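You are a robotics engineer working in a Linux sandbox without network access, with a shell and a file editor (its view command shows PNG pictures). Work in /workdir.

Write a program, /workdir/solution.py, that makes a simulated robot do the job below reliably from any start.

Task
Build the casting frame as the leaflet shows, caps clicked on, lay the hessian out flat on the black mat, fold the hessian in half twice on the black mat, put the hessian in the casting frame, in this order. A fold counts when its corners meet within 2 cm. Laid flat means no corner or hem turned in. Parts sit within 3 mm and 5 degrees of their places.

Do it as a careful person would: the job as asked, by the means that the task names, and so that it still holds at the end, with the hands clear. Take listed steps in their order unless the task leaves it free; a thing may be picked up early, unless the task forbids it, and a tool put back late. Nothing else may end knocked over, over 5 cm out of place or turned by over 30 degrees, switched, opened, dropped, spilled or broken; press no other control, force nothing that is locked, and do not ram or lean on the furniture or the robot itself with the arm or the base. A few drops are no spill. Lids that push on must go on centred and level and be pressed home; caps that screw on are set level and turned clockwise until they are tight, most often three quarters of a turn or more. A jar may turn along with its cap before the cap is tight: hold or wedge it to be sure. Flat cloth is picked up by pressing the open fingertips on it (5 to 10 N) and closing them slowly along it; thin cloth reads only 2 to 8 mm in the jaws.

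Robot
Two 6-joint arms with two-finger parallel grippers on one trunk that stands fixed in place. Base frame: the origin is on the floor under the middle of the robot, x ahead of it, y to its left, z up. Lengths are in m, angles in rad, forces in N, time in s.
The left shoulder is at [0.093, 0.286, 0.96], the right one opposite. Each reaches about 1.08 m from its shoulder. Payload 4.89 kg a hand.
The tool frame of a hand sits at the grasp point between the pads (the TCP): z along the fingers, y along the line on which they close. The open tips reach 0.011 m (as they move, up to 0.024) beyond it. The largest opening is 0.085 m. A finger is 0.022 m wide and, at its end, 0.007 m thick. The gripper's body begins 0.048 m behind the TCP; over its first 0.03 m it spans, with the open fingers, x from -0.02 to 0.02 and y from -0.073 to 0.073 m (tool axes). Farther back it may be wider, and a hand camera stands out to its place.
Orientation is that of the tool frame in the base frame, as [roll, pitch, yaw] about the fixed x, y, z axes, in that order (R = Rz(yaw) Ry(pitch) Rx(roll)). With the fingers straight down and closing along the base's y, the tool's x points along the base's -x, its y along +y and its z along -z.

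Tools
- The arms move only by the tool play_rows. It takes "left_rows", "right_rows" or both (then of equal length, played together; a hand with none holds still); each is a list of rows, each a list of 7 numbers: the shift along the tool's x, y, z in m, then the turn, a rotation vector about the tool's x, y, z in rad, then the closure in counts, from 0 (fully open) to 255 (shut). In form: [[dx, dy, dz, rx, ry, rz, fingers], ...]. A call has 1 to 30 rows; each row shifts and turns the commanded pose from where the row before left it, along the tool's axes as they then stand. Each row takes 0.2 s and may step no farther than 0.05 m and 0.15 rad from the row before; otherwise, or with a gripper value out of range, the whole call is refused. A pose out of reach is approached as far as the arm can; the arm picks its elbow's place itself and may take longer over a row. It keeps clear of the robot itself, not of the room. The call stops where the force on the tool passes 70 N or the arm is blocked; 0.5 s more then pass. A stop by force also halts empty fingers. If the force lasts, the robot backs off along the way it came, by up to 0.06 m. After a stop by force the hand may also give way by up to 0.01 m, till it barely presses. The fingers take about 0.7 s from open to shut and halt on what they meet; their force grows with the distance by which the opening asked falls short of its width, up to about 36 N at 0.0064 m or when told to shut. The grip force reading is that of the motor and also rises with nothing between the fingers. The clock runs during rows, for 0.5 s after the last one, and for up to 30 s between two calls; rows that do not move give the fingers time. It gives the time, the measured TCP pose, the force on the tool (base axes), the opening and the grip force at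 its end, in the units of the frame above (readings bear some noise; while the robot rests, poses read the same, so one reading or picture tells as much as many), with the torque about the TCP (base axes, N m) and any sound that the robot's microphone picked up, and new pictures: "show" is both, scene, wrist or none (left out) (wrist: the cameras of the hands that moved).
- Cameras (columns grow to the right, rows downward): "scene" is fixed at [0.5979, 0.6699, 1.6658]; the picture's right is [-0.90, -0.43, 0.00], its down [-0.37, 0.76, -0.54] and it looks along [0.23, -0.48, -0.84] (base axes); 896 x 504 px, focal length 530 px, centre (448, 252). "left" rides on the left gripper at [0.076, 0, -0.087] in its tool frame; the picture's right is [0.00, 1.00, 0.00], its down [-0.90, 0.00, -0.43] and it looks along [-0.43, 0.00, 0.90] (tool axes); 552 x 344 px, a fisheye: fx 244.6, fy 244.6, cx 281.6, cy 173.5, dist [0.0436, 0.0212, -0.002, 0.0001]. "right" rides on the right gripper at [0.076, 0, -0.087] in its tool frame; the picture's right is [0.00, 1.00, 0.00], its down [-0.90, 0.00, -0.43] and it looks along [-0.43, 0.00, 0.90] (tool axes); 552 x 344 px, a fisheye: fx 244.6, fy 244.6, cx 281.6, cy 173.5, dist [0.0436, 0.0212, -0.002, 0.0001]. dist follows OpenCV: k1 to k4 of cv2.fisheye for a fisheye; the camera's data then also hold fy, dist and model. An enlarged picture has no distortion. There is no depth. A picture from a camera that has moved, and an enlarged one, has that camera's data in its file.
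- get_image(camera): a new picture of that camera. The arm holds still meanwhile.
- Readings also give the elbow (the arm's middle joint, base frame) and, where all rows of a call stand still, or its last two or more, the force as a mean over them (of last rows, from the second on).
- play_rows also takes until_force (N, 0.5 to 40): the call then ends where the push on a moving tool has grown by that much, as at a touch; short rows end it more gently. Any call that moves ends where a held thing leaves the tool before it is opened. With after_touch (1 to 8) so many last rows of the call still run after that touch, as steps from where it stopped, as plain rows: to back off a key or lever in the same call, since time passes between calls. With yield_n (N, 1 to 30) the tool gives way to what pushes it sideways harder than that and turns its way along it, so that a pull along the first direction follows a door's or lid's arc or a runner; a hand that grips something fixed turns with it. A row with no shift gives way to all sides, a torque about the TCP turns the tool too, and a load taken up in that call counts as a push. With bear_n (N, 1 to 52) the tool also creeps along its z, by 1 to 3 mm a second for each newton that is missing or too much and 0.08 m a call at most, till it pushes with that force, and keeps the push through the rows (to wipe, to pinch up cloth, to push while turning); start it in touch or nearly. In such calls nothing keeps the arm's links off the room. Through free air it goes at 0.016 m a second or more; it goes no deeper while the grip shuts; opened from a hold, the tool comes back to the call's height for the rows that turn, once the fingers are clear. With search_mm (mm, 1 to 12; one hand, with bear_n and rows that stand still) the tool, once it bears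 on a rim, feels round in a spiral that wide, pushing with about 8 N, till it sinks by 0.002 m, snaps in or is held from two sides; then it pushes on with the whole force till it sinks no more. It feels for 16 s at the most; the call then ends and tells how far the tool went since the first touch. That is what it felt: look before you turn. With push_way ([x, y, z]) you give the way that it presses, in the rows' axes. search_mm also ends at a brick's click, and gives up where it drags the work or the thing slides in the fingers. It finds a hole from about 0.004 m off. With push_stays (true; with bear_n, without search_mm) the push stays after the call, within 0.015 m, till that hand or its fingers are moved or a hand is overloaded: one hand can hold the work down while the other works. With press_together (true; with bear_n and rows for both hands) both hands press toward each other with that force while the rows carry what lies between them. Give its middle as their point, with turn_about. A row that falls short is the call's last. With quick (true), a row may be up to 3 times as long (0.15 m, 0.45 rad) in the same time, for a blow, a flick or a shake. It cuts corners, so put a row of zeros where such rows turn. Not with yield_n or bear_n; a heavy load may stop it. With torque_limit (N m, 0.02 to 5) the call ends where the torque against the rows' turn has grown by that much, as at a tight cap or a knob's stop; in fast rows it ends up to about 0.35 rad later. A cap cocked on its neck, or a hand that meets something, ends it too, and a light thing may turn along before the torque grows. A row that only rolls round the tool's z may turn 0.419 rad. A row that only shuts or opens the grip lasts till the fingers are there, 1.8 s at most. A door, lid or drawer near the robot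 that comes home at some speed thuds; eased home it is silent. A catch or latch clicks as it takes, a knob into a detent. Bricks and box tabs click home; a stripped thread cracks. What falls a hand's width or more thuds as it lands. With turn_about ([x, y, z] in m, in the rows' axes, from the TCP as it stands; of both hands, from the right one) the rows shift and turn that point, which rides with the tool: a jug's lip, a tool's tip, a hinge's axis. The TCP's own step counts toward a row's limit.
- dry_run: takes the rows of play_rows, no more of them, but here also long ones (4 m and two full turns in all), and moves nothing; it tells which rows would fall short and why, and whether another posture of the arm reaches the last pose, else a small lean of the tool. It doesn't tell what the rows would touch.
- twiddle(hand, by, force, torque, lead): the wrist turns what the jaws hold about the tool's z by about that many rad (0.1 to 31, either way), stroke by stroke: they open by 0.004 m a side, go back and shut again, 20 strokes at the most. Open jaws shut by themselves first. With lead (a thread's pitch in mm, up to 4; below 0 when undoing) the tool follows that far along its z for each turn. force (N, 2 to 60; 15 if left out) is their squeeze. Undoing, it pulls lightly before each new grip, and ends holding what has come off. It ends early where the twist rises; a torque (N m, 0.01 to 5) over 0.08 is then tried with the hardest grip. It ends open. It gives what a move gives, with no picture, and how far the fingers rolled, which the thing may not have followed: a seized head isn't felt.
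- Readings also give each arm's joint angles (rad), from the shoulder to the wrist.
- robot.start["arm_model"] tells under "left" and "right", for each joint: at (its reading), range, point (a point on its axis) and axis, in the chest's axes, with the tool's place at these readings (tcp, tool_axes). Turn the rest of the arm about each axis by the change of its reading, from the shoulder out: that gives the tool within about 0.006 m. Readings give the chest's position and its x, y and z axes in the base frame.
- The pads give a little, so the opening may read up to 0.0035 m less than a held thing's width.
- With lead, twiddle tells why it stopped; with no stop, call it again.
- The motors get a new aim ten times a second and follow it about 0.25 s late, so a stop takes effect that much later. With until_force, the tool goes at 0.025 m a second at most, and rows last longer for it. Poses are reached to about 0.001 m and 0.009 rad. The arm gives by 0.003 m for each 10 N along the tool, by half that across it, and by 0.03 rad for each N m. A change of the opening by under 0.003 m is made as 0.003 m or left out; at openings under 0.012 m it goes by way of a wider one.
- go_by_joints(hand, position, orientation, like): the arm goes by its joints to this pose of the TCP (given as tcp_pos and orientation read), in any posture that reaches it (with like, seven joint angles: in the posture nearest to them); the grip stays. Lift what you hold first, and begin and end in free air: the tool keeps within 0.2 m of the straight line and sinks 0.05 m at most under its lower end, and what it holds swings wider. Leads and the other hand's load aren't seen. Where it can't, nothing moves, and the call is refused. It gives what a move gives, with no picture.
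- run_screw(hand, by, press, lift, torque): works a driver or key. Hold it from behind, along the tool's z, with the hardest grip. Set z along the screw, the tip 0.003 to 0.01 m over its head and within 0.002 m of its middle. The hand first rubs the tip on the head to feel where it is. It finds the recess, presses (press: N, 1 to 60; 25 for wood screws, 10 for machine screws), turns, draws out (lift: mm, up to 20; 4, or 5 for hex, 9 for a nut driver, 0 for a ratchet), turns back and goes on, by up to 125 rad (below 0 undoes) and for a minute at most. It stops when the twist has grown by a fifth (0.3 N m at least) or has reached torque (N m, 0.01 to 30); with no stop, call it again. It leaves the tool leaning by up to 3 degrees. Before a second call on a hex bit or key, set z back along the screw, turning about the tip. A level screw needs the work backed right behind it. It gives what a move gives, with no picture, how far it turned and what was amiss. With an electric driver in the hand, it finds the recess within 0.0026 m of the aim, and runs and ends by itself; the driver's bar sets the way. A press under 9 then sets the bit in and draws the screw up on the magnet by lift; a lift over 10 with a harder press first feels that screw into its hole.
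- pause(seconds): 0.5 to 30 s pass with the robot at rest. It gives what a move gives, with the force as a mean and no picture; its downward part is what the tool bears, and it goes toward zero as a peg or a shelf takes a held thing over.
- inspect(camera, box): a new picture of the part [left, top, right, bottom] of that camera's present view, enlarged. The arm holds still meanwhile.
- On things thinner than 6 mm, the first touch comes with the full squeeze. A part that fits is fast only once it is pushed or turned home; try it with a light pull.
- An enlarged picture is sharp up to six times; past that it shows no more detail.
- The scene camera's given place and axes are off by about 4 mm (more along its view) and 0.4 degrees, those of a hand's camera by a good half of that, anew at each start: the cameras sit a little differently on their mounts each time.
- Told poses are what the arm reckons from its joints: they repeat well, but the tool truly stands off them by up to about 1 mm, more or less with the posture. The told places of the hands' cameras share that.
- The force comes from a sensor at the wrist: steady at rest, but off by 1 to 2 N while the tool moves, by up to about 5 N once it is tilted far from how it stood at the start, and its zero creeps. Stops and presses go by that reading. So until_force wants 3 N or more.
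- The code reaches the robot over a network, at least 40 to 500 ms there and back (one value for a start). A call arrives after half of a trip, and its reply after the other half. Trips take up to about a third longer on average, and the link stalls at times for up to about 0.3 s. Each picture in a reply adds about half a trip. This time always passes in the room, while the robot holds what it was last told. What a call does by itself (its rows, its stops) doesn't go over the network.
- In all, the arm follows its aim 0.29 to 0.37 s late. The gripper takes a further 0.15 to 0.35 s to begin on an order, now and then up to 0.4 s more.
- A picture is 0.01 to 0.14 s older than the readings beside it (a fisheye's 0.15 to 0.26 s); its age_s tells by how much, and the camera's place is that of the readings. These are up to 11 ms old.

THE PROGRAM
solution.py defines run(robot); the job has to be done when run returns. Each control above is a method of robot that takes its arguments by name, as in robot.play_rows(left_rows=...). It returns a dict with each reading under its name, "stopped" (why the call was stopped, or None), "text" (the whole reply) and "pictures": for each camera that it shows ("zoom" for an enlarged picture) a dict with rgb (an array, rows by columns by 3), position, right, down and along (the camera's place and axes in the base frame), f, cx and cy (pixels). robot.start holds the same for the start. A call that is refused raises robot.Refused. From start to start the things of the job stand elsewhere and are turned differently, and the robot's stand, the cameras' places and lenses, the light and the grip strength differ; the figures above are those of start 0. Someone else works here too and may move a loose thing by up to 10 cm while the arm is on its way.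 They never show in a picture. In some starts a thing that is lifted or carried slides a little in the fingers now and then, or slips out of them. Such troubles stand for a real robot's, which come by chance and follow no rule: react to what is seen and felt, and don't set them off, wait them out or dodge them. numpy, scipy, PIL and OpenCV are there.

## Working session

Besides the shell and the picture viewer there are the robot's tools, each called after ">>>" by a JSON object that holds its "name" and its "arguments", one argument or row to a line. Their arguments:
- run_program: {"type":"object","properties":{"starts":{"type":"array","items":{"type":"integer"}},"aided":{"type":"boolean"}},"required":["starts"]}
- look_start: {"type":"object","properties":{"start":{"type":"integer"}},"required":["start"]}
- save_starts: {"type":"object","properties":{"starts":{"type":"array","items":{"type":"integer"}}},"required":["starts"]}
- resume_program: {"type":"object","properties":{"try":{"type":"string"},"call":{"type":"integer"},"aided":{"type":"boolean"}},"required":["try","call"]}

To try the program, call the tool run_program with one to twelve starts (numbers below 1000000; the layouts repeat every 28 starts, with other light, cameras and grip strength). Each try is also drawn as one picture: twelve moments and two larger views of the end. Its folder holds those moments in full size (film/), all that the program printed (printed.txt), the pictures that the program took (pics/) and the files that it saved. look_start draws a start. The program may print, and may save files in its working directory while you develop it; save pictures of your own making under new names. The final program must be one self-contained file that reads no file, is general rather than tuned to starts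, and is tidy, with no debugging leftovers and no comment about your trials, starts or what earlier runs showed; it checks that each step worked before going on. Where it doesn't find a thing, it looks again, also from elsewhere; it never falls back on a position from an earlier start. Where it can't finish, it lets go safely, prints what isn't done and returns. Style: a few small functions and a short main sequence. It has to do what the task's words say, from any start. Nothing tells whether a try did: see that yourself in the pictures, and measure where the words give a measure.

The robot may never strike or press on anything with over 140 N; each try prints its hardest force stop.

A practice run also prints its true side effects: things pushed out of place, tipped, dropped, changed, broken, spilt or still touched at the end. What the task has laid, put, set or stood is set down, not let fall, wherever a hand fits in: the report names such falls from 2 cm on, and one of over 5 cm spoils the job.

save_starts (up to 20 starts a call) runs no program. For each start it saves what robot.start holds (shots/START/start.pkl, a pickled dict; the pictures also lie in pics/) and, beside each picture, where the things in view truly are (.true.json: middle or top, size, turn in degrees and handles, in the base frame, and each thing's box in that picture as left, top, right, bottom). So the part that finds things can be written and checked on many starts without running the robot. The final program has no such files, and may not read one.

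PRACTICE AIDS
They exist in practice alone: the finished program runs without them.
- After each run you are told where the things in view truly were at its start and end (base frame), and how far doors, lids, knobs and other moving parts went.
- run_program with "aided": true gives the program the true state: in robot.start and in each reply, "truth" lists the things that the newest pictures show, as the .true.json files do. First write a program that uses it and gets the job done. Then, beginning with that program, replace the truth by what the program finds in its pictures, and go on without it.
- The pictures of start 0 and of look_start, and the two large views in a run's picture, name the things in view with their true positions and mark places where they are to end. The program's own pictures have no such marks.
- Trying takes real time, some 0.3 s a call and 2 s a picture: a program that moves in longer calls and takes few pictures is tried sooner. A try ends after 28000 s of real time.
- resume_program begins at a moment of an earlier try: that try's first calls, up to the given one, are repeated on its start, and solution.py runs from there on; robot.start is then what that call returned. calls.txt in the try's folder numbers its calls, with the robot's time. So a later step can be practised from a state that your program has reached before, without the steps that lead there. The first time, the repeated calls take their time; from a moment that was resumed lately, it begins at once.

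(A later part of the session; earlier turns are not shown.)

View /workdir/v/a.jpg

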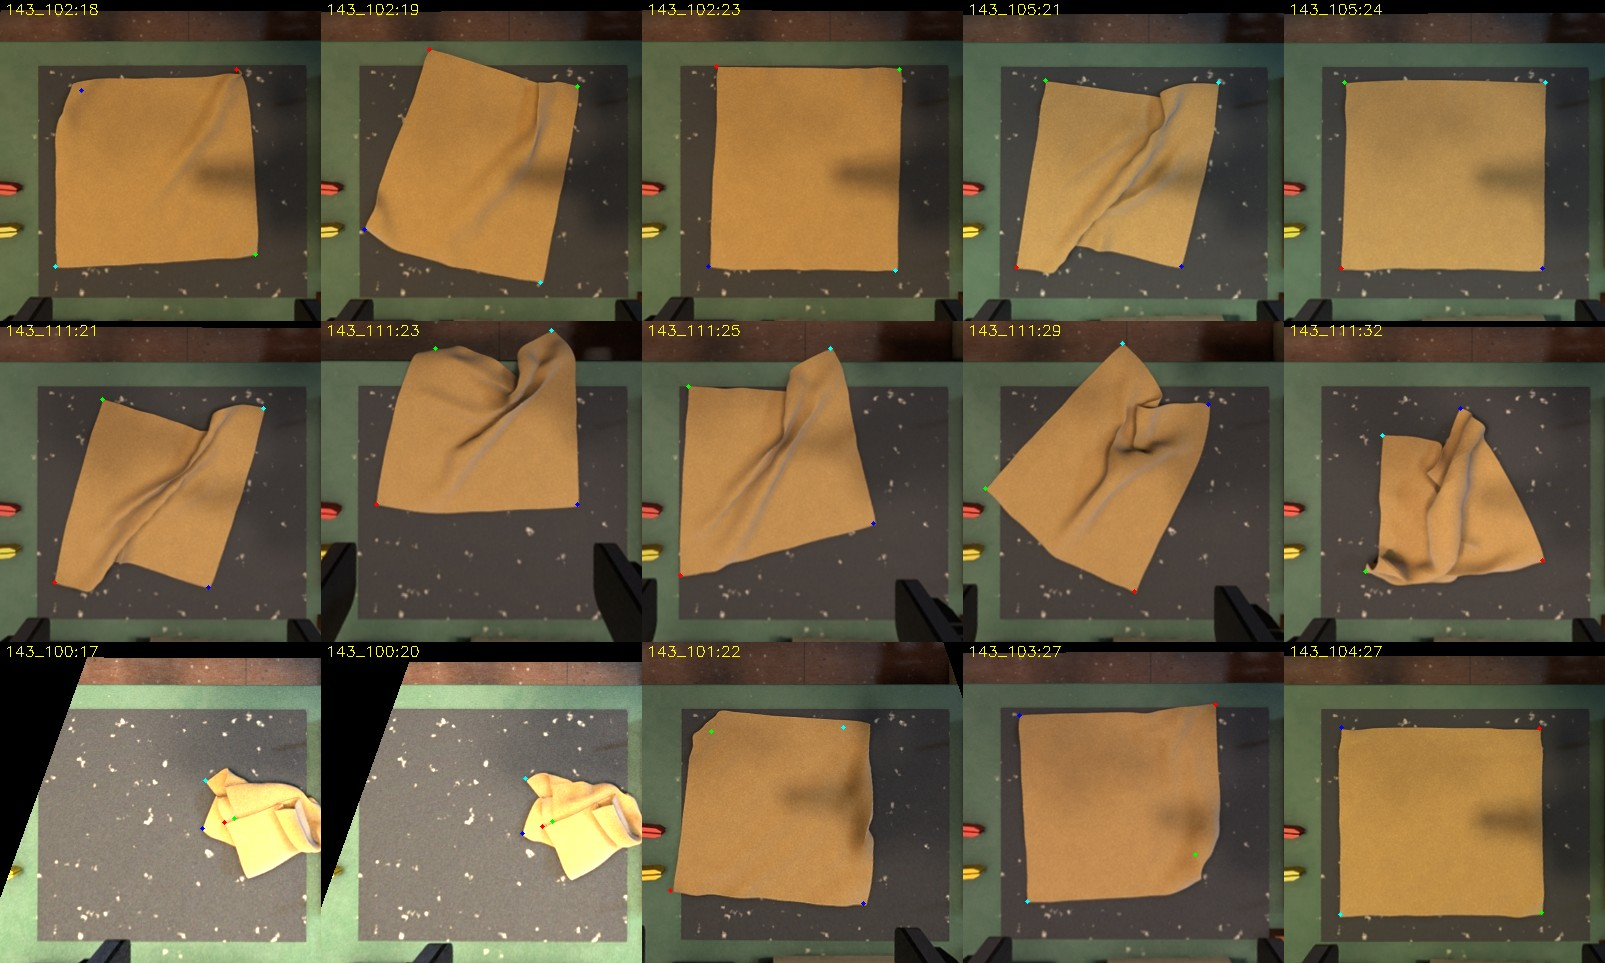

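```bash
cd /workdir && wc -l src/*.py && cat final.py && cat src/e_cloth.py
```

```text
  251 src/a_base.py
  172 src/b_see.py
  474 src/c_frame.py
   99 src/d_see_cloth.py
  473 src/e_cloth.py
   47 src/f_main.py
 1516 total
"""strips the development statements from src/*.py and writes the self-contained solution.py"""
import ast,glob,sys,re
text=''.join(open(f).read() for f in sorted(glob.glob('/workdir/src/*.py'))).replace('rig_for(robot)','Rig(robot)')
def dev(n):
    if isinstance(n,ast.Import): return n.names[0].name=='traceback'
    if not isinstance(n,ast.Expr): return False
    v=n.value.body if isinstance(n.value,ast.IfExp) else n.value
    return isinstance(v,ast.Call) and isinstance(v.func,ast.Name) and v.func.id in('note','gp','G')
lines=text.split('\n'); drop=set(); keep=set()
for n in ast.walk(ast.parse(text)):
    if isinstance(n,ast.stmt):
        (drop.update(range(n.lineno,n.end_lineno+1)) if dev(n) else keep.add(n.lineno))
    if getattr(n,'orelse',None) and isinstance(n.orelse,list) and all(map(dev,n.orelse)): drop.add(n.orelse[0].lineno-1)
assert not drop&keep,drop&keep
out='\n'.join(l for i,l in enumerate(lines,1) if i not in drop)
ast.parse(out); assert not re.search(r'\b(note|gp|G|truth|diag_truth|save_state|traceback)\(',out)
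open(sys.argv[1] if len(sys.argv)>1 else '/workdir/solution.py','w').write(out); print(len(out.split('\n')),'lines')


# ---------------------------------------------------------------- handling the hessian

MAT_LOOKOUTS = [pose((0.70, 0.0), 1.02), pose((0.66, 0.1), 1.1), pose((0.66, -0.1), 1.1), pose((0.84, 0.0), 1.1)]
Grip = namedtuple('Grip', 'inside outside tilt')
Corner = namedtuple('Corner', 'tip inward along doubt')         # along: its place on the outline
CORNER_GRIPS = [Grip(0.040, 0.004, 2), Grip(0.044, -0.006, 0)]
FIRM = 0.00145          # the least width in the jaws of a corner that can be lifted
ASKEW = -27             # the heading of the twice folded hessian
OFF_MAT = 0.031         # how far the tip of its corner lies beyond the mat's side
OVERHANG = 0.025        # how far it is drawn over the table's edge to be taken
INLAY_GLOW = (-0.1, 0.13, 0)    # what the blue inlay adds to the shades of cloth that lies on it
RIGHTWARD = 0.035       # the hessian is laid this far right of the mat's middle, where both hands reach it upright


def find_mat(rig, table):
    """Finds the black mat, and on it the colour cast of each hand's camera."""
    def see(picture):
        mat = see_mat(picture, table + MAT[2])
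        return [] if mat is None else (mat, colour_cast(picture, mat))
    for hand, other in ((rig.right, rig.left), (rig.left, rig.right)):
        park(other)
        mat, hand.cast = search(hand, see, 'black mat', MAT_LOOKOUTS)
    return mat


def see_on_mat(picture, mat):
    outline = see_hessian(picture, (mat.edge - 0.08, mat.y - 0.24), (mat.near + 0.38, mat.y + 0.195), mat.z + 0.001)
    return [] if outline is None else outline


def survey(rig, mat, middle=None, height=0.3):
    """The hessian's outline, seen from right above it."""
    def see(picture):
        return see_on_mat(picture, mat)
    middle = np.array((mat.near + MAT[0] / 2, mat.y)) if middle is None else middle
    rise(rig.left, mat.z + 0.13)
    park(rig.right)
    for _ in range(3):
        rig.left.go((camera_over(np.r_[middle, mat.z], mat.z + height, 0), OPEN), still=2)
        outline = see(rig.left.look(150, 150))
        if not len(outline):
            outline = search(rig.left, see, 'hessian', MAT_LOOKOUTS)
        before, middle = middle, (outline.min(0) + outline.max(0)) / 2
        if apart(before, middle) < 0.04:
            break
    note('survey', middle, [(t['own_corners'], t['lies_open'], t['top_z']) for t in truth('hessian')])
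    return outline


def holds_cloth(*hands):
    return all(hand.width > 0.0008 for hand in hands)


def carry(rig, *legs, step=0.015, still=1):
    """Moves hands that hold the hessian; raises Slipped if one loses it."""
    if not rig.move(*legs, step=step, still=still) or not holds_cloth(*legs[0]):
        raise Slipped


def touch(rig, spots, opening):
    """Sets the fingertips down on the cloth at {hand: pose}."""
    if not rig.move({hand: (shifted(at, (0, 0, 0.065)), opening) for hand, at in spots.items()},
                    {hand: shifted(at, (0, 0, 0.025)) for hand, at in spots.items()}, still=1):
        raise Slipped
    for hand, at in spots.items():
        hand.feel(shifted(at, (0, 0, -0.016)))


def pinch(rig, hands, force, drift=(0, 0)):
    """Presses the open fingertips on the cloth and closes them along it; tells whether they hold it."""
    goals = {hand: hand.pose[:2] + drift for hand in hands}
    for _ in range(3):
        if rig.move({hand: (np.r_[goal, hand.pose[2:]], 0) for hand, goal in goals.items()}, jaw=0.003, still=2, bear_n=force):
            break
        for hand in hands:
            hand.opening = hand.width
    rig.move({hand: (shifted(hand.pose, (0, 0, 0.004)), 0) for hand in hands}, still=1)
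    note('pinch', *hands)
    return holds_cloth(*hands)


def pinch_edge(hand, mat, point, inward, yaw, grip):
    """Pinches at an edge: one finger stands inside it and the other sweeps in toward it."""
    way, opening = heading(inward), grip.inside + grip.outside
    at = pose(point + way * (grip.inside - opening / 2), mat.z + 0.001, yaw, grip.tilt * way)
    touch(hand.rig, {hand: backed(at, TIP)}, opening)
    return pinch(hand.rig, [hand], 8, way * opening / 2)


def flat_corners(rig, mat, outline):
    """The outline's corners; a second view tells how far each stands off the mat, as the tip of a fold does."""
    rig.left.go(shifted(rig.left.pose, (-0.07, 0.07)), still=2)
    other = see_on_mat(rig.left.look(172, 172), mat)
    other = other if len(other) else outline
    def raised(i):
        return apart(np.roll(outline, 20 - i, 0)[:40, None], other).min(1).max()
    corners = [Corner(outline[i], inward, i / 1000, raised(i) + 0.0002 * max(0, abs(angle - 92) - 12))
               for i, inward, angle in sharp_corners(outline) if outline[i, 0] > mat.edge + 0.005]
    return sorted(corners, key=lambda corner: corner.doubt)


def hem_ends(corners, outline, held):
    """The two corners, for the left and the right hand, that are likeliest the ends of one hem; or None.

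    Corners that last hung free are truer than those at the places where the hessian was held.
    """
    def doubt(pair):
        arcs = np.array([1, -1]) * (pair[1].along - pair[0].along) % (len(outline) / 1000)
        return np.abs(arcs - HESSIAN.mean()).min() + sum(
            8 * end.doubt + 0.12 * any(apart(end.tip, place) < 0.08 for place in held) for end in pair)
    pairs = [(left, right) for left, right in itertools.permutations(corners, 2)
             if apart(left.tip, right.tip) > 0.18 and left.tip[1] > right.tip[1] + 0.07]
    note('pairs', [(p[0].tip.round(2), p[1].tip.round(2), round(doubt(p), 3)) for p in sorted(pairs, key=doubt)[:3]])
    return min(pairs, key=doubt, default=None)


def take_corner(hand, mat, corner, turn):
    """Pinches a corner so that the wrist can then make a turn; gives the yaw after it."""
    yaw = nearest(corner.inward - 90, np.clip(-70 * hand.side - turn / 2, -60, 55))
    if hand.go(pose(corner.tip + (0, 0.08 * hand.side), mat.z + 0.14, yaw), pose(corner.tip, mat.z + 0.12, yaw)):
        for grip in (CORNER_GRIPS * 2)[hand.side > 0:]:
            if pinch_edge(hand, mat, corner.tip, corner.inward, yaw, grip) and hand.width > FIRM:
                return yaw + turn
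            smooth_off(hand.rig, {hand: -heading(corner.inward)})
    raise Slipped


def smooth_off(rig, outward):
    """Sets the held corners down and strokes them out as the jaws open; outward is {hand: direction}."""
    for hand in outward:
        hand.feel(shifted(hand.pose, (0, 0, -0.02)))
    rig.move({hand: (shifted(hand.pose, 0.022 * way), 0.044) for hand, way in outward.items()}, jaw=0.003, bear_n=5, still=1)
    rig.move(*[{hand: shifted(hand.pose, (*out * way, up)) for hand, way in outward.items()}
               for out, up in ((0, 0.008), (0.035, 0.008), (0.035, 0.05))], step=0.012)


def shake_out(hand, mat, yaw, sweep=0.9):
    """Lifts the hessian in one hand and lays it down along the mat, which brings out its corners."""
    def held(y, z):
        return {hand: pose((mat.near + 0.15, mat.y + sweep * y * hand.side), mat.z + z, yaw)}
    carry(hand.rig, {hand: shifted(hand.pose, (0, 0, max(0, mat.z + 0.22 - hand.pose[2])))}, held(-0.15, 0.42), step=0.025, still=4)
    carry(hand.rig, *[held(*at) for at in ((-0.14, 0.37), (-0.08, 0.33), (0, 0.25), (0.07, 0.16), (0.11, 0.08), (0.125, 0.033))])
    smooth_off(hand.rig, {hand: heading(90 * hand.side)})


def let_go(rig, mat):
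    """Lays down on the mat whatever cloth a hand still holds aloft, and takes the hands away."""
    hands = sorted((rig.left, rig.right), key=holds_cloth, reverse=True)
    aloft = [hand for hand in hands if hand.opening < 0.003 and holds_cloth(hand) and hand.pose[2] > mat.z + 0.06][:1]
    for hand in hands:
        if hand not in aloft:
            hand.grip(max(hand.width, 0.025))
            park(hand)
    for hand in aloft:
        with suppress(Slipped):
            shake_out(hand, mat, hand.pose[3])
        park(hand)


def spread(rig, mat, left, right, middle):
    """Lifts the hessian by two corners, draws their hem taut and lays it down, the same face up; gives where it was held."""
    hem = bearing(right.tip - left.tip)
    away = np.sign((middle - left.tip) @ heading(hem + 90))
    inward = {hand: -hand.side * (90 - 45 * away) for hand in (rig.right, rig.left)}
    yaws = {hand: take_corner(hand, mat, corner, nearest(inward[hand] - corner.inward, -90 - hem, 360))
            for hand, corner in ((rig.right, right), (rig.left, left))}
    def held(x, z, span):
        return {hand: pose((mat.near + 0.148 + away * x, mat.y - RIGHTWARD + hand.side * span / 2), mat.z + z, yaw)
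                for hand, yaw in yaws.items()}
    high = held(0, 0.33, 0.18)
    carry(rig, {hand: np.r_[((2 * hand.pose + at) / 3)[:2], mat.z + 0.18, ((hand.pose + at) / 2)[3:]] for hand, at in high.items()},
          high, step=0.025)
    rig.move(held(0, 0.33, 0.34), step=0.003, until_force=4.5)
    span = apart(rig.left.pose, rig.right.pose) - 0.006
    note('taut', span, *yaws)
    carry(rig, held(0.192, 0.29, span), step=0.02, still=4)
    carry(rig, *[held(x, z, span) for x, z in ((0.187, 0.26), (0.127, 0.238), (0.067, 0.208), (0, 0.163), (-0.058, 0.113),
                                               (-0.088, 0.068), (-0.098, 0.033))], step=0.014)
    smooth_off(rig, {hand: -heading(way) for hand, way in inward.items()})
    return list(held(-0.11, 0, span + 0.02).values())


def drag(rig, spots, *shifts):
    """Presses shut fingertips on the cloth at {hand: pose} and draws it along; each shift is {hand: offset from there}."""
    rig.move({hand: (shifted(at, (0, 0.03 * hand.side, 0.1)), 0) for hand, at in spots.items()},
             {hand: shifted(at, (0, 0, 0.006)) for hand, at in spots.items()}, still=1)
    rig.move(dict.fromkeys(spots), still=6, bear_n=5)
    note('press', *spots)
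    rig.move(*[{hand: shifted(hand.pose, by) for hand, by in shift.items()} for shift in shifts], step=0.003, bear_n=5, still=2)
    note('drawn', *spots)
    rig.move({hand: shifted(hand.pose, (0, 0, 0.05)) for hand in spots})


def tug(rig, mat, corners, shifts):
    """Draws corners along the mat; shifts is {hand: (corner's index, shift)}."""
    drag(rig, {hand: pose(corners[i] + 0.025 * unit(corners.mean(0) - corners[i]), mat.z + TIP, -90 * hand.side)
               for hand, (i, _) in shifts.items()}, {hand: by for hand, (_, by) in shifts.items()})


def square_up(rig, mat, outline):
    """Draws the nearly flat hessian smooth toward the robot, then tugs it till its diagonals are alike."""
    corners = quadrangle(outline)
    tug(rig, mat, corners, {hand: (i, (min(mat.near + 0.008 - corners[i, 0], -0.004), 0.002 * hand.side))
                            for i, hand in enumerate((rig.left, rig.right))})
    for left in range(3, -1, -1):
        outline = survey(rig, mat)
        corners = quadrangle(outline)
        ways = [unit(corners[i] - corners[i - 2]) for i in (0, 3)]
        skew = np.ptp(outline @ ways[1]) - np.ptp(outline @ ways[0]) + 0.002
        note('skew', skew, diag_truth())
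        if abs(skew) < 0.005 or not left or not is_oblong(outline, HESSIAN, 0.02, 0.02):
            return outline
        shift = (0.003 + abs(skew) / 2) * ways[int(skew < 0)]
        tug(rig, mat, corners, {rig.left: (0 if skew > 0 else 3, shift), rig.right: (2 if skew > 0 else 1, -shift)})


def comb(rig, mat, outline):
    """Slides the near hem over the table's edge and draws it back, which turns out what is tucked under it."""
    hands, corners = (rig.left, rig.right), quadrangle(outline)
    tug(rig, mat, corners + (0.04, 0), {hand: (i, (mat.edge - 0.045 - corners[i, 0], 0.002 * hand.side)) for i, hand in enumerate(hands)})
    corners = quadrangle(survey(rig, mat))
    gp('over')
    far, aside = mat.near + 0.014 + HESSIAN.max(), mat.y - RIGHTWARD / 2 - corners[2:, 1].mean()
    tug(rig, mat, corners + (-0.012, 0), {hand: (i, (far - corners[i, 0], aside + 0.003 * hand.side)) for i, hand in zip((3, 2), hands)})
    return survey(rig, mat)


def turn_round(rig, mat, outline):
    """Turns the nearly flat hessian a quarter round to the left, by two fingertips pressed on its diagonal."""
    def spot(hand, part):
        turn = start + part * (135 - start)
        return pose(middle + part * (goal - middle) + 0.13 * hand.side * heading(turn), mat.z + TIP, turn - 90 - 90 * hand.side)
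    corners, goal = quadrangle(outline), np.array((mat.near + 0.15, mat.y - RIGHTWARD / 2))
    middle, start = corners.mean(0), bearing(corners[3] - corners[1])
    spots = {hand: spot(hand, 0) for hand in (rig.left, rig.right)}
    drag(rig, spots, *[{hand: spot(hand, part) - at for hand, at in spots.items()} for part in np.linspace(0.1, 1, 10)])
    return survey(rig, mat)


def lies_flat(rig, mat, outline):
    on_mat = np.all(np.abs(outline - (mat.near + MAT[0] / 2, mat.y)) < MAT[:2] / 2 + 0.01)
    return on_mat and is_oblong(outline, HESSIAN, 0.01, 0.009) and not is_puckered(rig.left.look(150, 150), outline, mat.z)


def smooth_out(rig, mat, outline):
    """Works on a nearly flat hessian without lifting it; gives its outline and whether it lies flat."""
    for remedy in (square_up, comb, square_up) + 3 * (turn_round, comb, square_up):
        if not is_oblong(outline, HESSIAN, 0.04, 0.04):
            break
        outline = remedy(rig, mat, outline)
        gp({square_up: 'squared', comb: 'combed', turn_round: 'turned'}[remedy])
        if remedy is square_up and lies_flat(rig, mat, outline):
            return outline, True
    return outline, False


def pluck(rig, mat, spot, z):
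    """Lifts the hessian by its top layer at a spot, so that it falls open, and lays it down on the mat."""
    touch(rig, {rig.left: pose(spot, z + TIP, -90)}, 0.05)
    if not pinch(rig, [rig.left], 8):
        raise Slipped
    carry(rig, {rig.left: shifted(rig.left.pose, (0, 0, 0.3))})
    shake_out(rig.left, mat, -90, 0.5)


def lay_out(rig, mat):
    """Lays the hessian out flat on the mat; gives its corners."""
    held = []
    for _ in range(4 * TRIES):
        outline = survey(rig, mat)
        gp('laid')
        outline, flat = smooth_out(rig, mat, outline)
        if flat:
            return quadrangle(outline)
        corners = flat_corners(rig, mat, outline)
        ends, held = hem_ends(corners, outline, held), []
        note('corners', [(c.tip.round(3), round(c.doubt, 4)) for c in corners]); gp('lay')
        park(rig.left)
        try:
            if not corners or is_oblong(outline, HESSIAN / 2, 0.03, 0.03):
                note('pluck')
                pluck(rig, mat, outline.mean(0), mat.z + 0.005)
            elif ends:
                held = spread(rig, mat, *ends, outline.mean(0))
            else:
                hand = rig.left if corners[0].tip[1] > mat.y else rig.right
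                shake_out(hand, mat, take_corner(hand, mat, corners[0], nearest(-90 * hand.side - corners[0].inward, 0, 360)))
        except Slipped:
            note('SLIPPED lay')
            let_go(rig, mat)
    raise Stuck('the hessian would not lie flat')


def fold_lengthwise(rig, mat, corners):
    """Lifts the hessian by its middle line and lays it down doubled, its near end a little over the table's edge."""
    near, far = corners[:2].mean(0), corners[2:].mean(0)
    yaw, hands = bearing(far - near), (rig.left, rig.right)
    spots = {hand: pose(end + 0.028 * hand.side * heading(yaw), mat.z + TIP, yaw) for hand, end in zip(hands, (near, far))}
    rig.left.go(shifted(spots[rig.left], (-0.03, 0.06, 0.12)))
    rig.right.go(shifted(spots[rig.right], (-0.03, -0.12, 0.12)))
    for _ in range(3):
        touch(rig, spots, 0.05)
        pinch(rig, list(spots), 8)
        spots = {hand: at for hand, at in spots.items() if not holds_cloth(hand)}
        if not spots:
            break
    else:
        raise Slipped
    span, y = apart(rig.left.pose, rig.right.pose), mat.y - 0.08
    def held(x, dy, z, lean=0):
        return {hand: pose((x + span * (hand is rig.right), y + dy), mat.z + z, 0, (0, lean)) for hand in hands}
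    x, x_edge = mat.near + 0.04, mat.edge + 0.0005
    carry(rig, {hand: shifted(hand.pose, (0, 0, 0.12)) for hand in hands}, held(x, 0.14, 0.153), still=2)
    carry(rig, held(x, 0.13, 0.133), held(x, 0.08, 0.093, 10), held(x, 0.03, 0.055, 25), held(x, 0.01, 0.033, 35), held(x, 0, 0.031, 35))
    carry(rig, held(x_edge, 0, 0.031, 35), step=0.012)
    rig.move({hand: (None, 0.025) for hand in hands}, still=2)
    rig.move(held(x_edge, -0.03, 0.058, 35), held(x_edge, -0.03, 0.12))
    size = extent(corners) * (1, 0.5)
    outline = survey(rig, mat, np.array((mat.edge + 0.11, y + 0.08)), 0.26)
    if not is_oblong(outline, size, 0.012, 0.03):
        raise Slipped
    return quadrangle(outline)


def in_a_row(hands, middle, z, span, lean, turn=0):
    """Poses with the fingertips of one or both hands on a line across, leaning away from the robot; two wrists are splayed."""
    poses = {}
    for hand in hands:
        yaw, out = -90 * hand.side, hand.side * (len(hands) - 1)
        tool = Rotation.from_euler('xyz', (-12 * out, -lean, turn), degrees=True).as_matrix() @ axes(pose((0, 0), 0, yaw))
        poses[hand] = pose_with(np.r_[middle[:2] + out * span / 2 * heading(turn + 90), z] - TIP * tool[:, 2], tool, yaw)
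    return poses


def take_by_faces(rig, mat, hands, y, span, lean, turn=0):
    """Closes the jaws on cloth that overhangs the table's edge, one finger under and one over it; gives where.

    The lower finger draws back as it rises, so that it swings the drooping hem out and does not meet it edge on.
    """
    place = np.array((mat.edge - 0.009 - 0.014 * abs(heading(turn)[1]), y))
    def jaws(out, z, opening):
        middle = place + (opening * (0.1 + heading(lean)[0] / 2) - out, 0)
        return {hand: (at, opening) for hand, at in in_a_row(hands, middle, mat.z + z, span, lean, turn).items()}
    around = jaws(0.001, -0.003, 0.06)
    behind = {hand: backed(at, 0.055) for hand, (at, _) in around.items()}
    above = {hand: (at, 0.06) for hand, at in in_a_row(hands, place - (0.06, 0), mat.z + 0.13, span + 0.1, 40).items()}
    if rig.move(above, behind, still=1) and rig.move(around, step=0.015, still=1):
        for _ in range(3):
            rig.move(jaws(0.002, 0, 0.04), jaws(0.008, 0.008, 0.02), jaw=0.006, still=1)
            rig.move(jaws(0, 0.005, 0.014), jaws(0, 0.001, 0), step=0.003, jaw=0.005, still=3)
            note('faces', *hands)
            if all(0.0008 < hand.width < 0.009 for hand in hands):
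                return place
    rig.move(dict.fromkeys(hands, (None, 0.03)), still=2)
    rig.move(behind, above, step=0.02)
    raise Slipped


def see_packet(rig, mat, middle, size):
    """The corners of the twice folded hessian."""
    outline = survey(rig, mat, middle, 0.19)
    if not is_oblong(outline, size, 0.015, 0.02):
        raise Slipped
    return quadrangle(outline)


def fold_across(rig, mat, corners, length):
    """Hangs the strip up by its overhanging end, lays half of it down and brings the held end back onto the free one.

    The packet lies a little askew, so that the tip of its near right corner is off the mat. Gives its corners.
    """
    def held(*way):
        return [in_a_row(hands, end + x * heading(turn), mat.z + z, span, lean, turn) for x, z, lean in way]
    span, hands = extent(corners)[1] - 0.036, (rig.left, rig.right)
    start = take_by_faces(rig, mat, hands, corners[:2, 1].mean(), span, 68)
    depth = start[0] - corners[2:, 0].mean() + length
    note('depth', depth); G(rig, 'held')
    end, turn = np.array((mat.near + 0.003, mat.y + 0.06)), ASKEW
    carry(rig, *[in_a_row(hands, start + (x, 0), mat.z + z, span, lean) for x, z, lean in ((0.01, 0.04, 60), (0.04, 0.15, 25), (0.05, 0.25, 0))],
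          step=0.02)
    for _ in range(3):
        carry(rig, *held((0, 0.28, 0), (-0.02, 0.29, 0)), step=0.02, still=5)
        carry(rig, *held((-0.02, 0.27, 0), (0.04, 0.243, 0), (0.112, 0.2, 0), (0.155, 0.15, 0), (0.16, 0.12, 0)), step=0.012)
        outline = see_hessian(rig.left.look(172, 172), end - (0.07, 0.12), end + (0.07, 0.12), mat.z + 0.002)
        if outline is None:
            raise Slipped
        lower = np.array([outline[np.argmax(outline @ heading(turn + way))] for way in (135, -135)])
        error = mat.near - OFF_MAT - lower[1, 0]
        note('lower', lower, error); gp('half')
        if abs(error) < 0.005:
            break
        end[0] += error
    turn = bearing(lower[0] - lower[1]) - 90
    end = lower.mean(0) + (depth + 0.008) * heading(turn)
    carry(rig, *held((0.1, 0.105, 15), (0.058, 0.08, 35), (0.023, 0.045, 50), (0, 0.018, 55)), step=0.012)
    rig.move(dict.fromkeys(hands, (None, 0.014)), still=2)
    rig.move(*held((-0.035, 0.016, 55), (-0.06, 0.09, 40)), step=0.008)
    return see_packet(rig, mat, end + 0.05 * heading(turn), extent(corners) * (0.5, 1))


def draw_along(hand, mat, start, goal, opening):
    """Presses the fingertips on the packet where it lies on the bare table, which lets all its layers slide as one."""
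    touch(hand.rig, {hand: pose(start, mat.z + TIP, start[2])}, opening)
    hand.go(None, still=3, bear_n=6)
    note('pressing', hand)
    hand.go(pose(goal, hand.pose[2], goal[2]), step=0.004, turn=2, still=1, bear_n=6)
    note('drawn', hand)
    rise(hand, mat.z + 0.06)


def slide_to_edge(rig, mat, corners):
    """Draws the packet toward the robot till its open end overhangs the table's edge; gives its corners."""
    for _ in range(TRIES):
        left, right = corners[:2]
        if max(left[0], right[0]) > mat.near - 0.015:
            spot = right + (0.006, 0.004)
            way = mat.edge + 0.003 - spot[0]
            draw_along(rig.left, mat, (*spot, -90), (*spot + (way, 0.7 * way - 1.25 * (left[0] - right[0])), -90), 0)
        else:
            spot, way = np.array((mat.near - 0.013, corners[:2, 1].mean())), mat.edge - OVERHANG - corners[:2, 0].mean()
            if way > -0.004:
                return corners
            turn = np.clip(bearing(left - right) - 90, -10, 10)
            draw_along(rig.left, mat, (*spot, turn / 2), (*spot + (max(way, -0.02), 0), -turn / 2), 0.07)
        corners = see_packet(rig, mat, corners.mean(0), extent(corners))
        gp('drawn')
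    raise Slipped


def see_in_frame(hand, frame):
    """The outline of what hessian lies between the fences, or None."""
    floor = frame.table + INLAY_TOP
    hand.go((camera_over(np.r_[frame.centre, floor], floor + 0.185, 0), OPEN), still=2)
    picture = hand.look(130, 130)
    return see_hessian({**picture, 'cast': hand.cast + INLAY_GLOW}, frame.centre - INLAY, frame.centre + INLAY, floor + 0.005)


def fetch_back(rig, mat, frame):
    """Brings the hessian back onto the mat if it lies in the frame."""
    hand = rig.left
    for _ in range(TRIES):
        outline = see_in_frame(hand, frame)
        if outline is None:
            return
        spot = np.clip(outline.mean(0), frame.centre - INLAY + 0.04, frame.centre + INLAY - 0.04)
        with suppress(Slipped):
            pluck(rig, mat, spot, frame.table + INLAY_TOP + 0.005)
        let_go(rig, mat)


def put_in_frame(rig, mat, corners, frame):
    """Takes the packet by its overhanging hems and lays it in the frame."""
    hand = rig.left
    near, far = corners[:2].mean(0), corners[2:].mean(0)
    turn = np.clip(bearing(far - near), -20, 20)
    start = take_by_faces(rig, mat, [hand], near[1] + 0.016 + (mat.edge - 0.01 - near[0]) * np.tan(np.radians(turn)), 0, 85, turn)
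    G(rig, 'gripped')
    carry(rig, *[in_a_row([hand], start + x * heading(turn), mat.z + z, 0, lean, turn)
                 for x, z, lean in ((0.008, 0.035, 62), (0.043, 0.095, 25), (0.078, 0.15, 0), (0.09, 0.22, 0))])
    def held(x, height, lean=0):
        return in_a_row([hand], on_frame(frame, x, 0.014, 0), frame.table + INLAY_TOP + height, 0, lean)
    carry(rig, held(0.078, 0.205), step=0.02, still=4)
    G(rig, 'hang')
    carry(rig, *[held(*at) for at in ((0.078, 0.128), (0.056, 0.113), (0.024, 0.096), (-0.01, 0.07, 8), (-0.034, 0.04, 16), (-0.047, 0.014, 20))],
          step=0.012)
    G(rig, 'down')
    hand.go((shifted(hand.pose, (-0.006, 0)), 0.018), still=2)
    hand.go(shifted(hand.pose, (-0.012, 0, 0.02)), shifted(hand.pose, (-0.02, 0, 0.1)), step=0.012)
    outline = see_in_frame(hand, frame)
    if outline is None or not is_oblong(outline, extent(corners), 0.012, 0.015):
        raise Slipped
```

```bash
cd /workdir && cat src/f_main.py && cat src/a_base.py
```

```text
# ---------------------------------------------------------------- the job

def fold_into_frame(rig, mat, frame):
    """Lays the hessian out, folds it twice and puts it in the frame; starts over if it slips."""
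    for attempt in range(TRIES):
        try:
            if attempt:
                fetch_back(rig, mat, frame)
            flat = lay_out(rig, mat)
            gp('flat')
            strip = fold_lengthwise(rig, mat, flat)
            gp('fold1')
            packet = fold_across(rig, mat, strip, HESSIAN[np.abs(HESSIAN - extent(flat)[0]).argmin()])
            gp('fold2')
            return put_in_frame(rig, mat, slide_to_edge(rig, mat, packet), frame)
        except Slipped:
            import traceback; note('SLIPPED', traceback.format_exc()[-400:])
            let_go(rig, mat)
    raise Stuck('the hessian kept slipping')


def withdraw(hand):
    """Sets down whatever the hand still holds and takes the hand away."""
    if hand.opening < 0.003 and hand.width > 0.0008:
        hand.feel(np.r_[hand.pose[:2], TABLE + TIP, hand.pose[3:]])
        hand.grip(hand.width + 0.02, jaw=0.004)
    park(hand)


def run(robot):
    rig = rig_for(robot)
    to_do = ['build the casting frame', 'lay out and fold the hessian and put it in the frame']
    try:
        park(rig.right)
        frame = find_frame(rig.left)
        mat = find_mat(rig, frame.table)
        note('state', save_state(rig, frame, mat))
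        build_frame(rig, frame, mat.edge)
        to_do.pop(0)
        fold_into_frame(rig, mat, frame)
        gp('frame')
    except (Stuck, robot.Refused) as trouble:
        print(f'Not done: {"; ".join(to_do)} ({trouble}).')
    withdraw(rig.left)
    withdraw(rig.right)
"""Builds the casting frame, lays the hessian out, folds it twice and puts it in the frame.

A hand's pose is [x, y, z, yaw, lean_x, lean_y]: the TCP in m, then in degrees the turn about the
vertical and how far the fingertips lean toward +x and +y. The jaws close across the yaw's heading.
"""
import itertools
import re
from collections import namedtuple
from contextlib import suppress

import cv2
import numpy as np
from scipy.ndimage import gaussian_filter1d, minimum_filter1d
from scipy.optimize import least_squares
from scipy.spatial.transform import Rotation

OPEN = 0.085                    # widest opening of the jaws
TIP = 0.0235                    # how far the nearly shut fingertips reach beyond the TCP
TABLE = 0.74                    # the table's height, till it is measured
CAMERA = np.array([0.076, 0, -0.087])
UP = np.array([0, 0, 1.0])


class Stuck(Exception):
    """A step of the job could not be done."""


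class Unseen(Stuck):
    """A thing was not found from any side."""


class Slipped(Exception):
    """A move with the hessian went wrong; it has to be laid out anew."""


# ---------------------------------------------------------------- geometry

def unit(vector):
    return np.asarray(vector, float) / np.linalg.norm(vector)


def heading(degrees):
    return np.array([np.cos(np.radians(degrees)), np.sin(np.radians(degrees))])


def bearing(vector):
    return np.degrees(np.arctan2(vector[1], vector[0]))


def nearest(angle, to, period=180):
    """The angle, give or take whole periods, that lies nearest to another."""
    return to + (angle - to + period / 2) % period - period / 2


def apart(a, b):
    """Level distance between points."""
    return np.linalg.norm(np.asarray(a)[..., :2] - np.asarray(b)[..., :2], axis=-1)


def spin(yaw):
    return Rotation.from_euler('z', yaw, degrees=True).as_matrix()


def pose(xy, z, yaw=0, lean=(0, 0)):
    return np.array([xy[0], xy[1], z, yaw, *lean], float)


def axes(at):
    """The tool's x, y and z at a pose, as columns."""
    lean = Rotation.from_rotvec([at[5], -at[4], 0], degrees=True).as_matrix()
    return lean @ spin(at[3]) @ np.diag([-1.0, 1, -1])


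def pose_with(position, tool, yaw):
    """The pose that has these axes, its yaw nearest to the one given."""
    lean = heading(bearing(tool[:, 2])) * np.degrees(np.arccos(np.clip(-tool[2, 2], -1, 1)))
    return np.array([*position, nearest(-bearing(axes([0, 0, 0, 0, *lean]).T @ tool[:, 0]), yaw, 360), *lean])


def shifted(at, by):
    at = np.array(at, float)
    at[:len(by)] += by
    return at


def backed(at, distance):
    return shifted(at, -distance * axes(at)[:, 2])


# ---------------------------------------------------------------- arms

class Hand:
    def __init__(self, rig, name):
        self.rig, self.name = rig, name
        self.side = 1 if name == 'left' else -1
        self.root = np.array([0.06, 0.42 * self.side, 0.96])
        self.opening = self.width if self.read('gripper_force') < 5 else 0.0
        self.mount_error, self.cast = np.zeros(6), np.zeros(3)

    def read(self, name):
        return self.rig.state[f'{self.name}_{name}']

    @property
    def width(self):
        return self.read('grip_width')

    @property
    def load(self):
        return np.r_[self.read('force'), self.read('ft_torque')]

    @property
    def pose(self):
        tool = Rotation.from_euler('xyz', self.read('orientation')).as_matrix()
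        joints = np.degrees(self.read('joint angles'))
        return pose_with(self.read('tcp_pos'), tool, (joints[6] - joints[0]) * self.side)

    def holds(self, width):
        return self.opening < 0.003 and abs(self.width - width) < 0.004

    def slack(self, at):
        """How much farther the arm could stretch at a pose."""
        fingers = axes(at)[:, 2]
        wrist = at[:3] - 0.242 * fingers - self.root
        swing = bearing(wrist) + self.side * np.degrees(np.arcsin(0.134 / np.hypot(*wrist[:2])))
        forearm = wrist - 0.1 * unit(np.cross(fingers, [*heading(swing + 90), 0]))
        return 0.817 - np.hypot(forearm[:2] @ heading(swing), forearm[2])

    def reachable(self, at, margin=0.008):
        """The pose, leaning outward as far as the arm needs."""
        at = np.array(at, float)
        while self.slack(at) < margin and np.hypot(*at[4:]) < 65:
            at[4:] += 0.5 * unit((at[:3] - self.root)[:2])
        return at

    def go(self, *goals, **options):
        return self.rig.move(*[{self: goal} for goal in goals], **options)

    def shift(self, *by, **options):
        return self.go(shifted(self.pose, by), **options)

    def settle(self, at):
        """Goes to a pose and takes out what is left of the arm's error."""
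        for _ in range(4):
            self.go(at, still=1)
            error = np.abs(self.pose - at)
            if error[:3].max() < 0.0003 and error[3:].max() < 0.12:
                break

    def feel(self, to, force=4):
        """Moves gently toward a pose; tells whether something was met on the way."""
        return not self.go(to, step=0.005, until_force=force)

    def grip(self, opening, **options):
        self.go((None, opening), still=2, **options)

    def look(self, half=160, row=160):
        """An undistorted picture from the hand's camera."""
        box = [281 - half, row - half, 281 + half, row + half]
        picture = self.rig.robot.inspect(camera=self.name, box=box)['pictures']['zoom']
        return {**remounted(picture, self.mount_error), 'cast': self.cast}


class Rig:
    def __init__(self, robot):
        self.robot, self.state, self.sounds = robot, robot.start, []
        self.left, self.right = Hand(self, 'left'), Hand(self, 'right')

    def move(self, *legs, step=0.04, turn=7.5, jaw=1.0, still=0, **options):
        """Plays legs, each {hand: pose or (pose, opening)}; tells whether they ran to their end."""
        ways = {hand: [np.r_[hand.pose, hand.opening]] for leg in legs for hand in leg}
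        for leg in legs:
            changes = {}
            for hand, way in ways.items():
                at, opening = leg[hand] if isinstance(leg.get(hand), tuple) else (leg.get(hand), None)
                goal = np.r_[way[-1][:6] if at is None else hand.reachable(at),
                             way[-1][6] if opening is None else opening]
                changes[hand] = goal - way[-1]
            count = int(np.ceil(max(max(np.linalg.norm(d[:3]) / step, np.linalg.norm(d[3:6]) / turn,
                                        abs(d[6]) / jaw, 1e-3) for d in changes.values())))
            for hand, way in ways.items():
                between = [way[-1] + changes[hand] * (i + 1) / count for i in range(count)]
                way += [np.r_[hand.reachable(at[:6], 0.004), at[6]] for at in between]
        for way in ways.values():
            way += [way[-1]] * still
        for first in range(0, len(way) - 1, 30):
            parts = {hand: way[first:first + 31] for hand, way in ways.items()}
            self.state = self.robot.play_rows(**{f'{h.name}_rows': rows(part) for h, part in parts.items()}, **options)
            self.sounds += re.findall(r'\w+', str(self.state.get('heard')))
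            for hand, part in parts.items():
                hand.opening = part[-1][6]
            if self.state['stopped'] or any('out of reach' in key for key in self.state):
                return False
        return True


def rows(way):
    return [[*map(float, axes(a).T @ (b - a)[:3]),
             *map(float, Rotation.from_matrix(axes(a).T @ axes(b)).as_rotvec()),
             int(np.clip(round((0.0853 - b[6]) / 0.000334), 0, 255))] for a, b in zip(way, way[1:])]


# ---------------------------------------------------------------- pictures

def camera_axes(picture):
    return np.array([picture['right'], picture['down'], picture['along']]).T


def remounted(picture, error):
    """The picture with its camera shifted and turned by the error of its mount."""
    frame = camera_axes(picture)
    right, down, along = (frame @ Rotation.from_rotvec(error[3:]).as_matrix()).T
    return {**picture, 'position': picture['position'] + frame @ error[:3], 'right': right, 'down': down, 'along': along}


def project(picture, points):
    local = (np.asarray(points, float) - picture['position']) @ camera_axes(picture)
    return local[..., :2] / np.maximum(local[..., 2:], 1e-3) * picture['f'] + (picture['cx'], picture['cy'])


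def on_plane(picture, pixels, z):
    """Where the pixels' rays meet a level plane."""
    flat = (np.asarray(pixels, float) - (picture['cx'], picture['cy'])) / picture['f']
    rays = np.concatenate([flat, np.ones_like(flat[..., :1])], -1) @ camera_axes(picture).T
    return picture['position'] + rays * (z - picture['position'][2]) / rays[..., 2:]


def shades(picture):
    """Per pixel the logarithms of red over green, of blue over green, and of red."""
    red, green, blue = cv2.split(np.log(cv2.GaussianBlur(picture['rgb'].astype(np.float32), (0, 0), 0.9) + 2))
    return np.dstack([red - green, blue - green, red])


def sample(picture, image, points):
    """The image's values at a two-dimensional array of points; NaN outside the picture."""
    pixels = project(picture, points).astype(np.float32)
    return cv2.remap(image, pixels, None, cv2.INTER_LINEAR, borderValue=(np.nan,) * 4)


def plane_grid(centre, half, z, cell):
    steps = np.arange(-half, half + cell / 2, cell)
    return np.dstack([*np.meshgrid(centre[0] + steps, centre[1] + steps, indexing='ij'), np.full((len(steps),) * 2, z)])


def disc(diameter):
    return cv2.getStructuringElement(cv2.MORPH_ELLIPSE, (diameter, diameter))


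def blobs(mask, least=30):
    """The outlines of a mask's patches, largest first."""
    outlines = cv2.findContours(np.uint8(mask), cv2.RETR_EXTERNAL, cv2.CHAIN_APPROX_NONE)[0]
    return [o[:, 0] for o in sorted(outlines, key=cv2.contourArea, reverse=True) if cv2.contourArea(o) > least]
```

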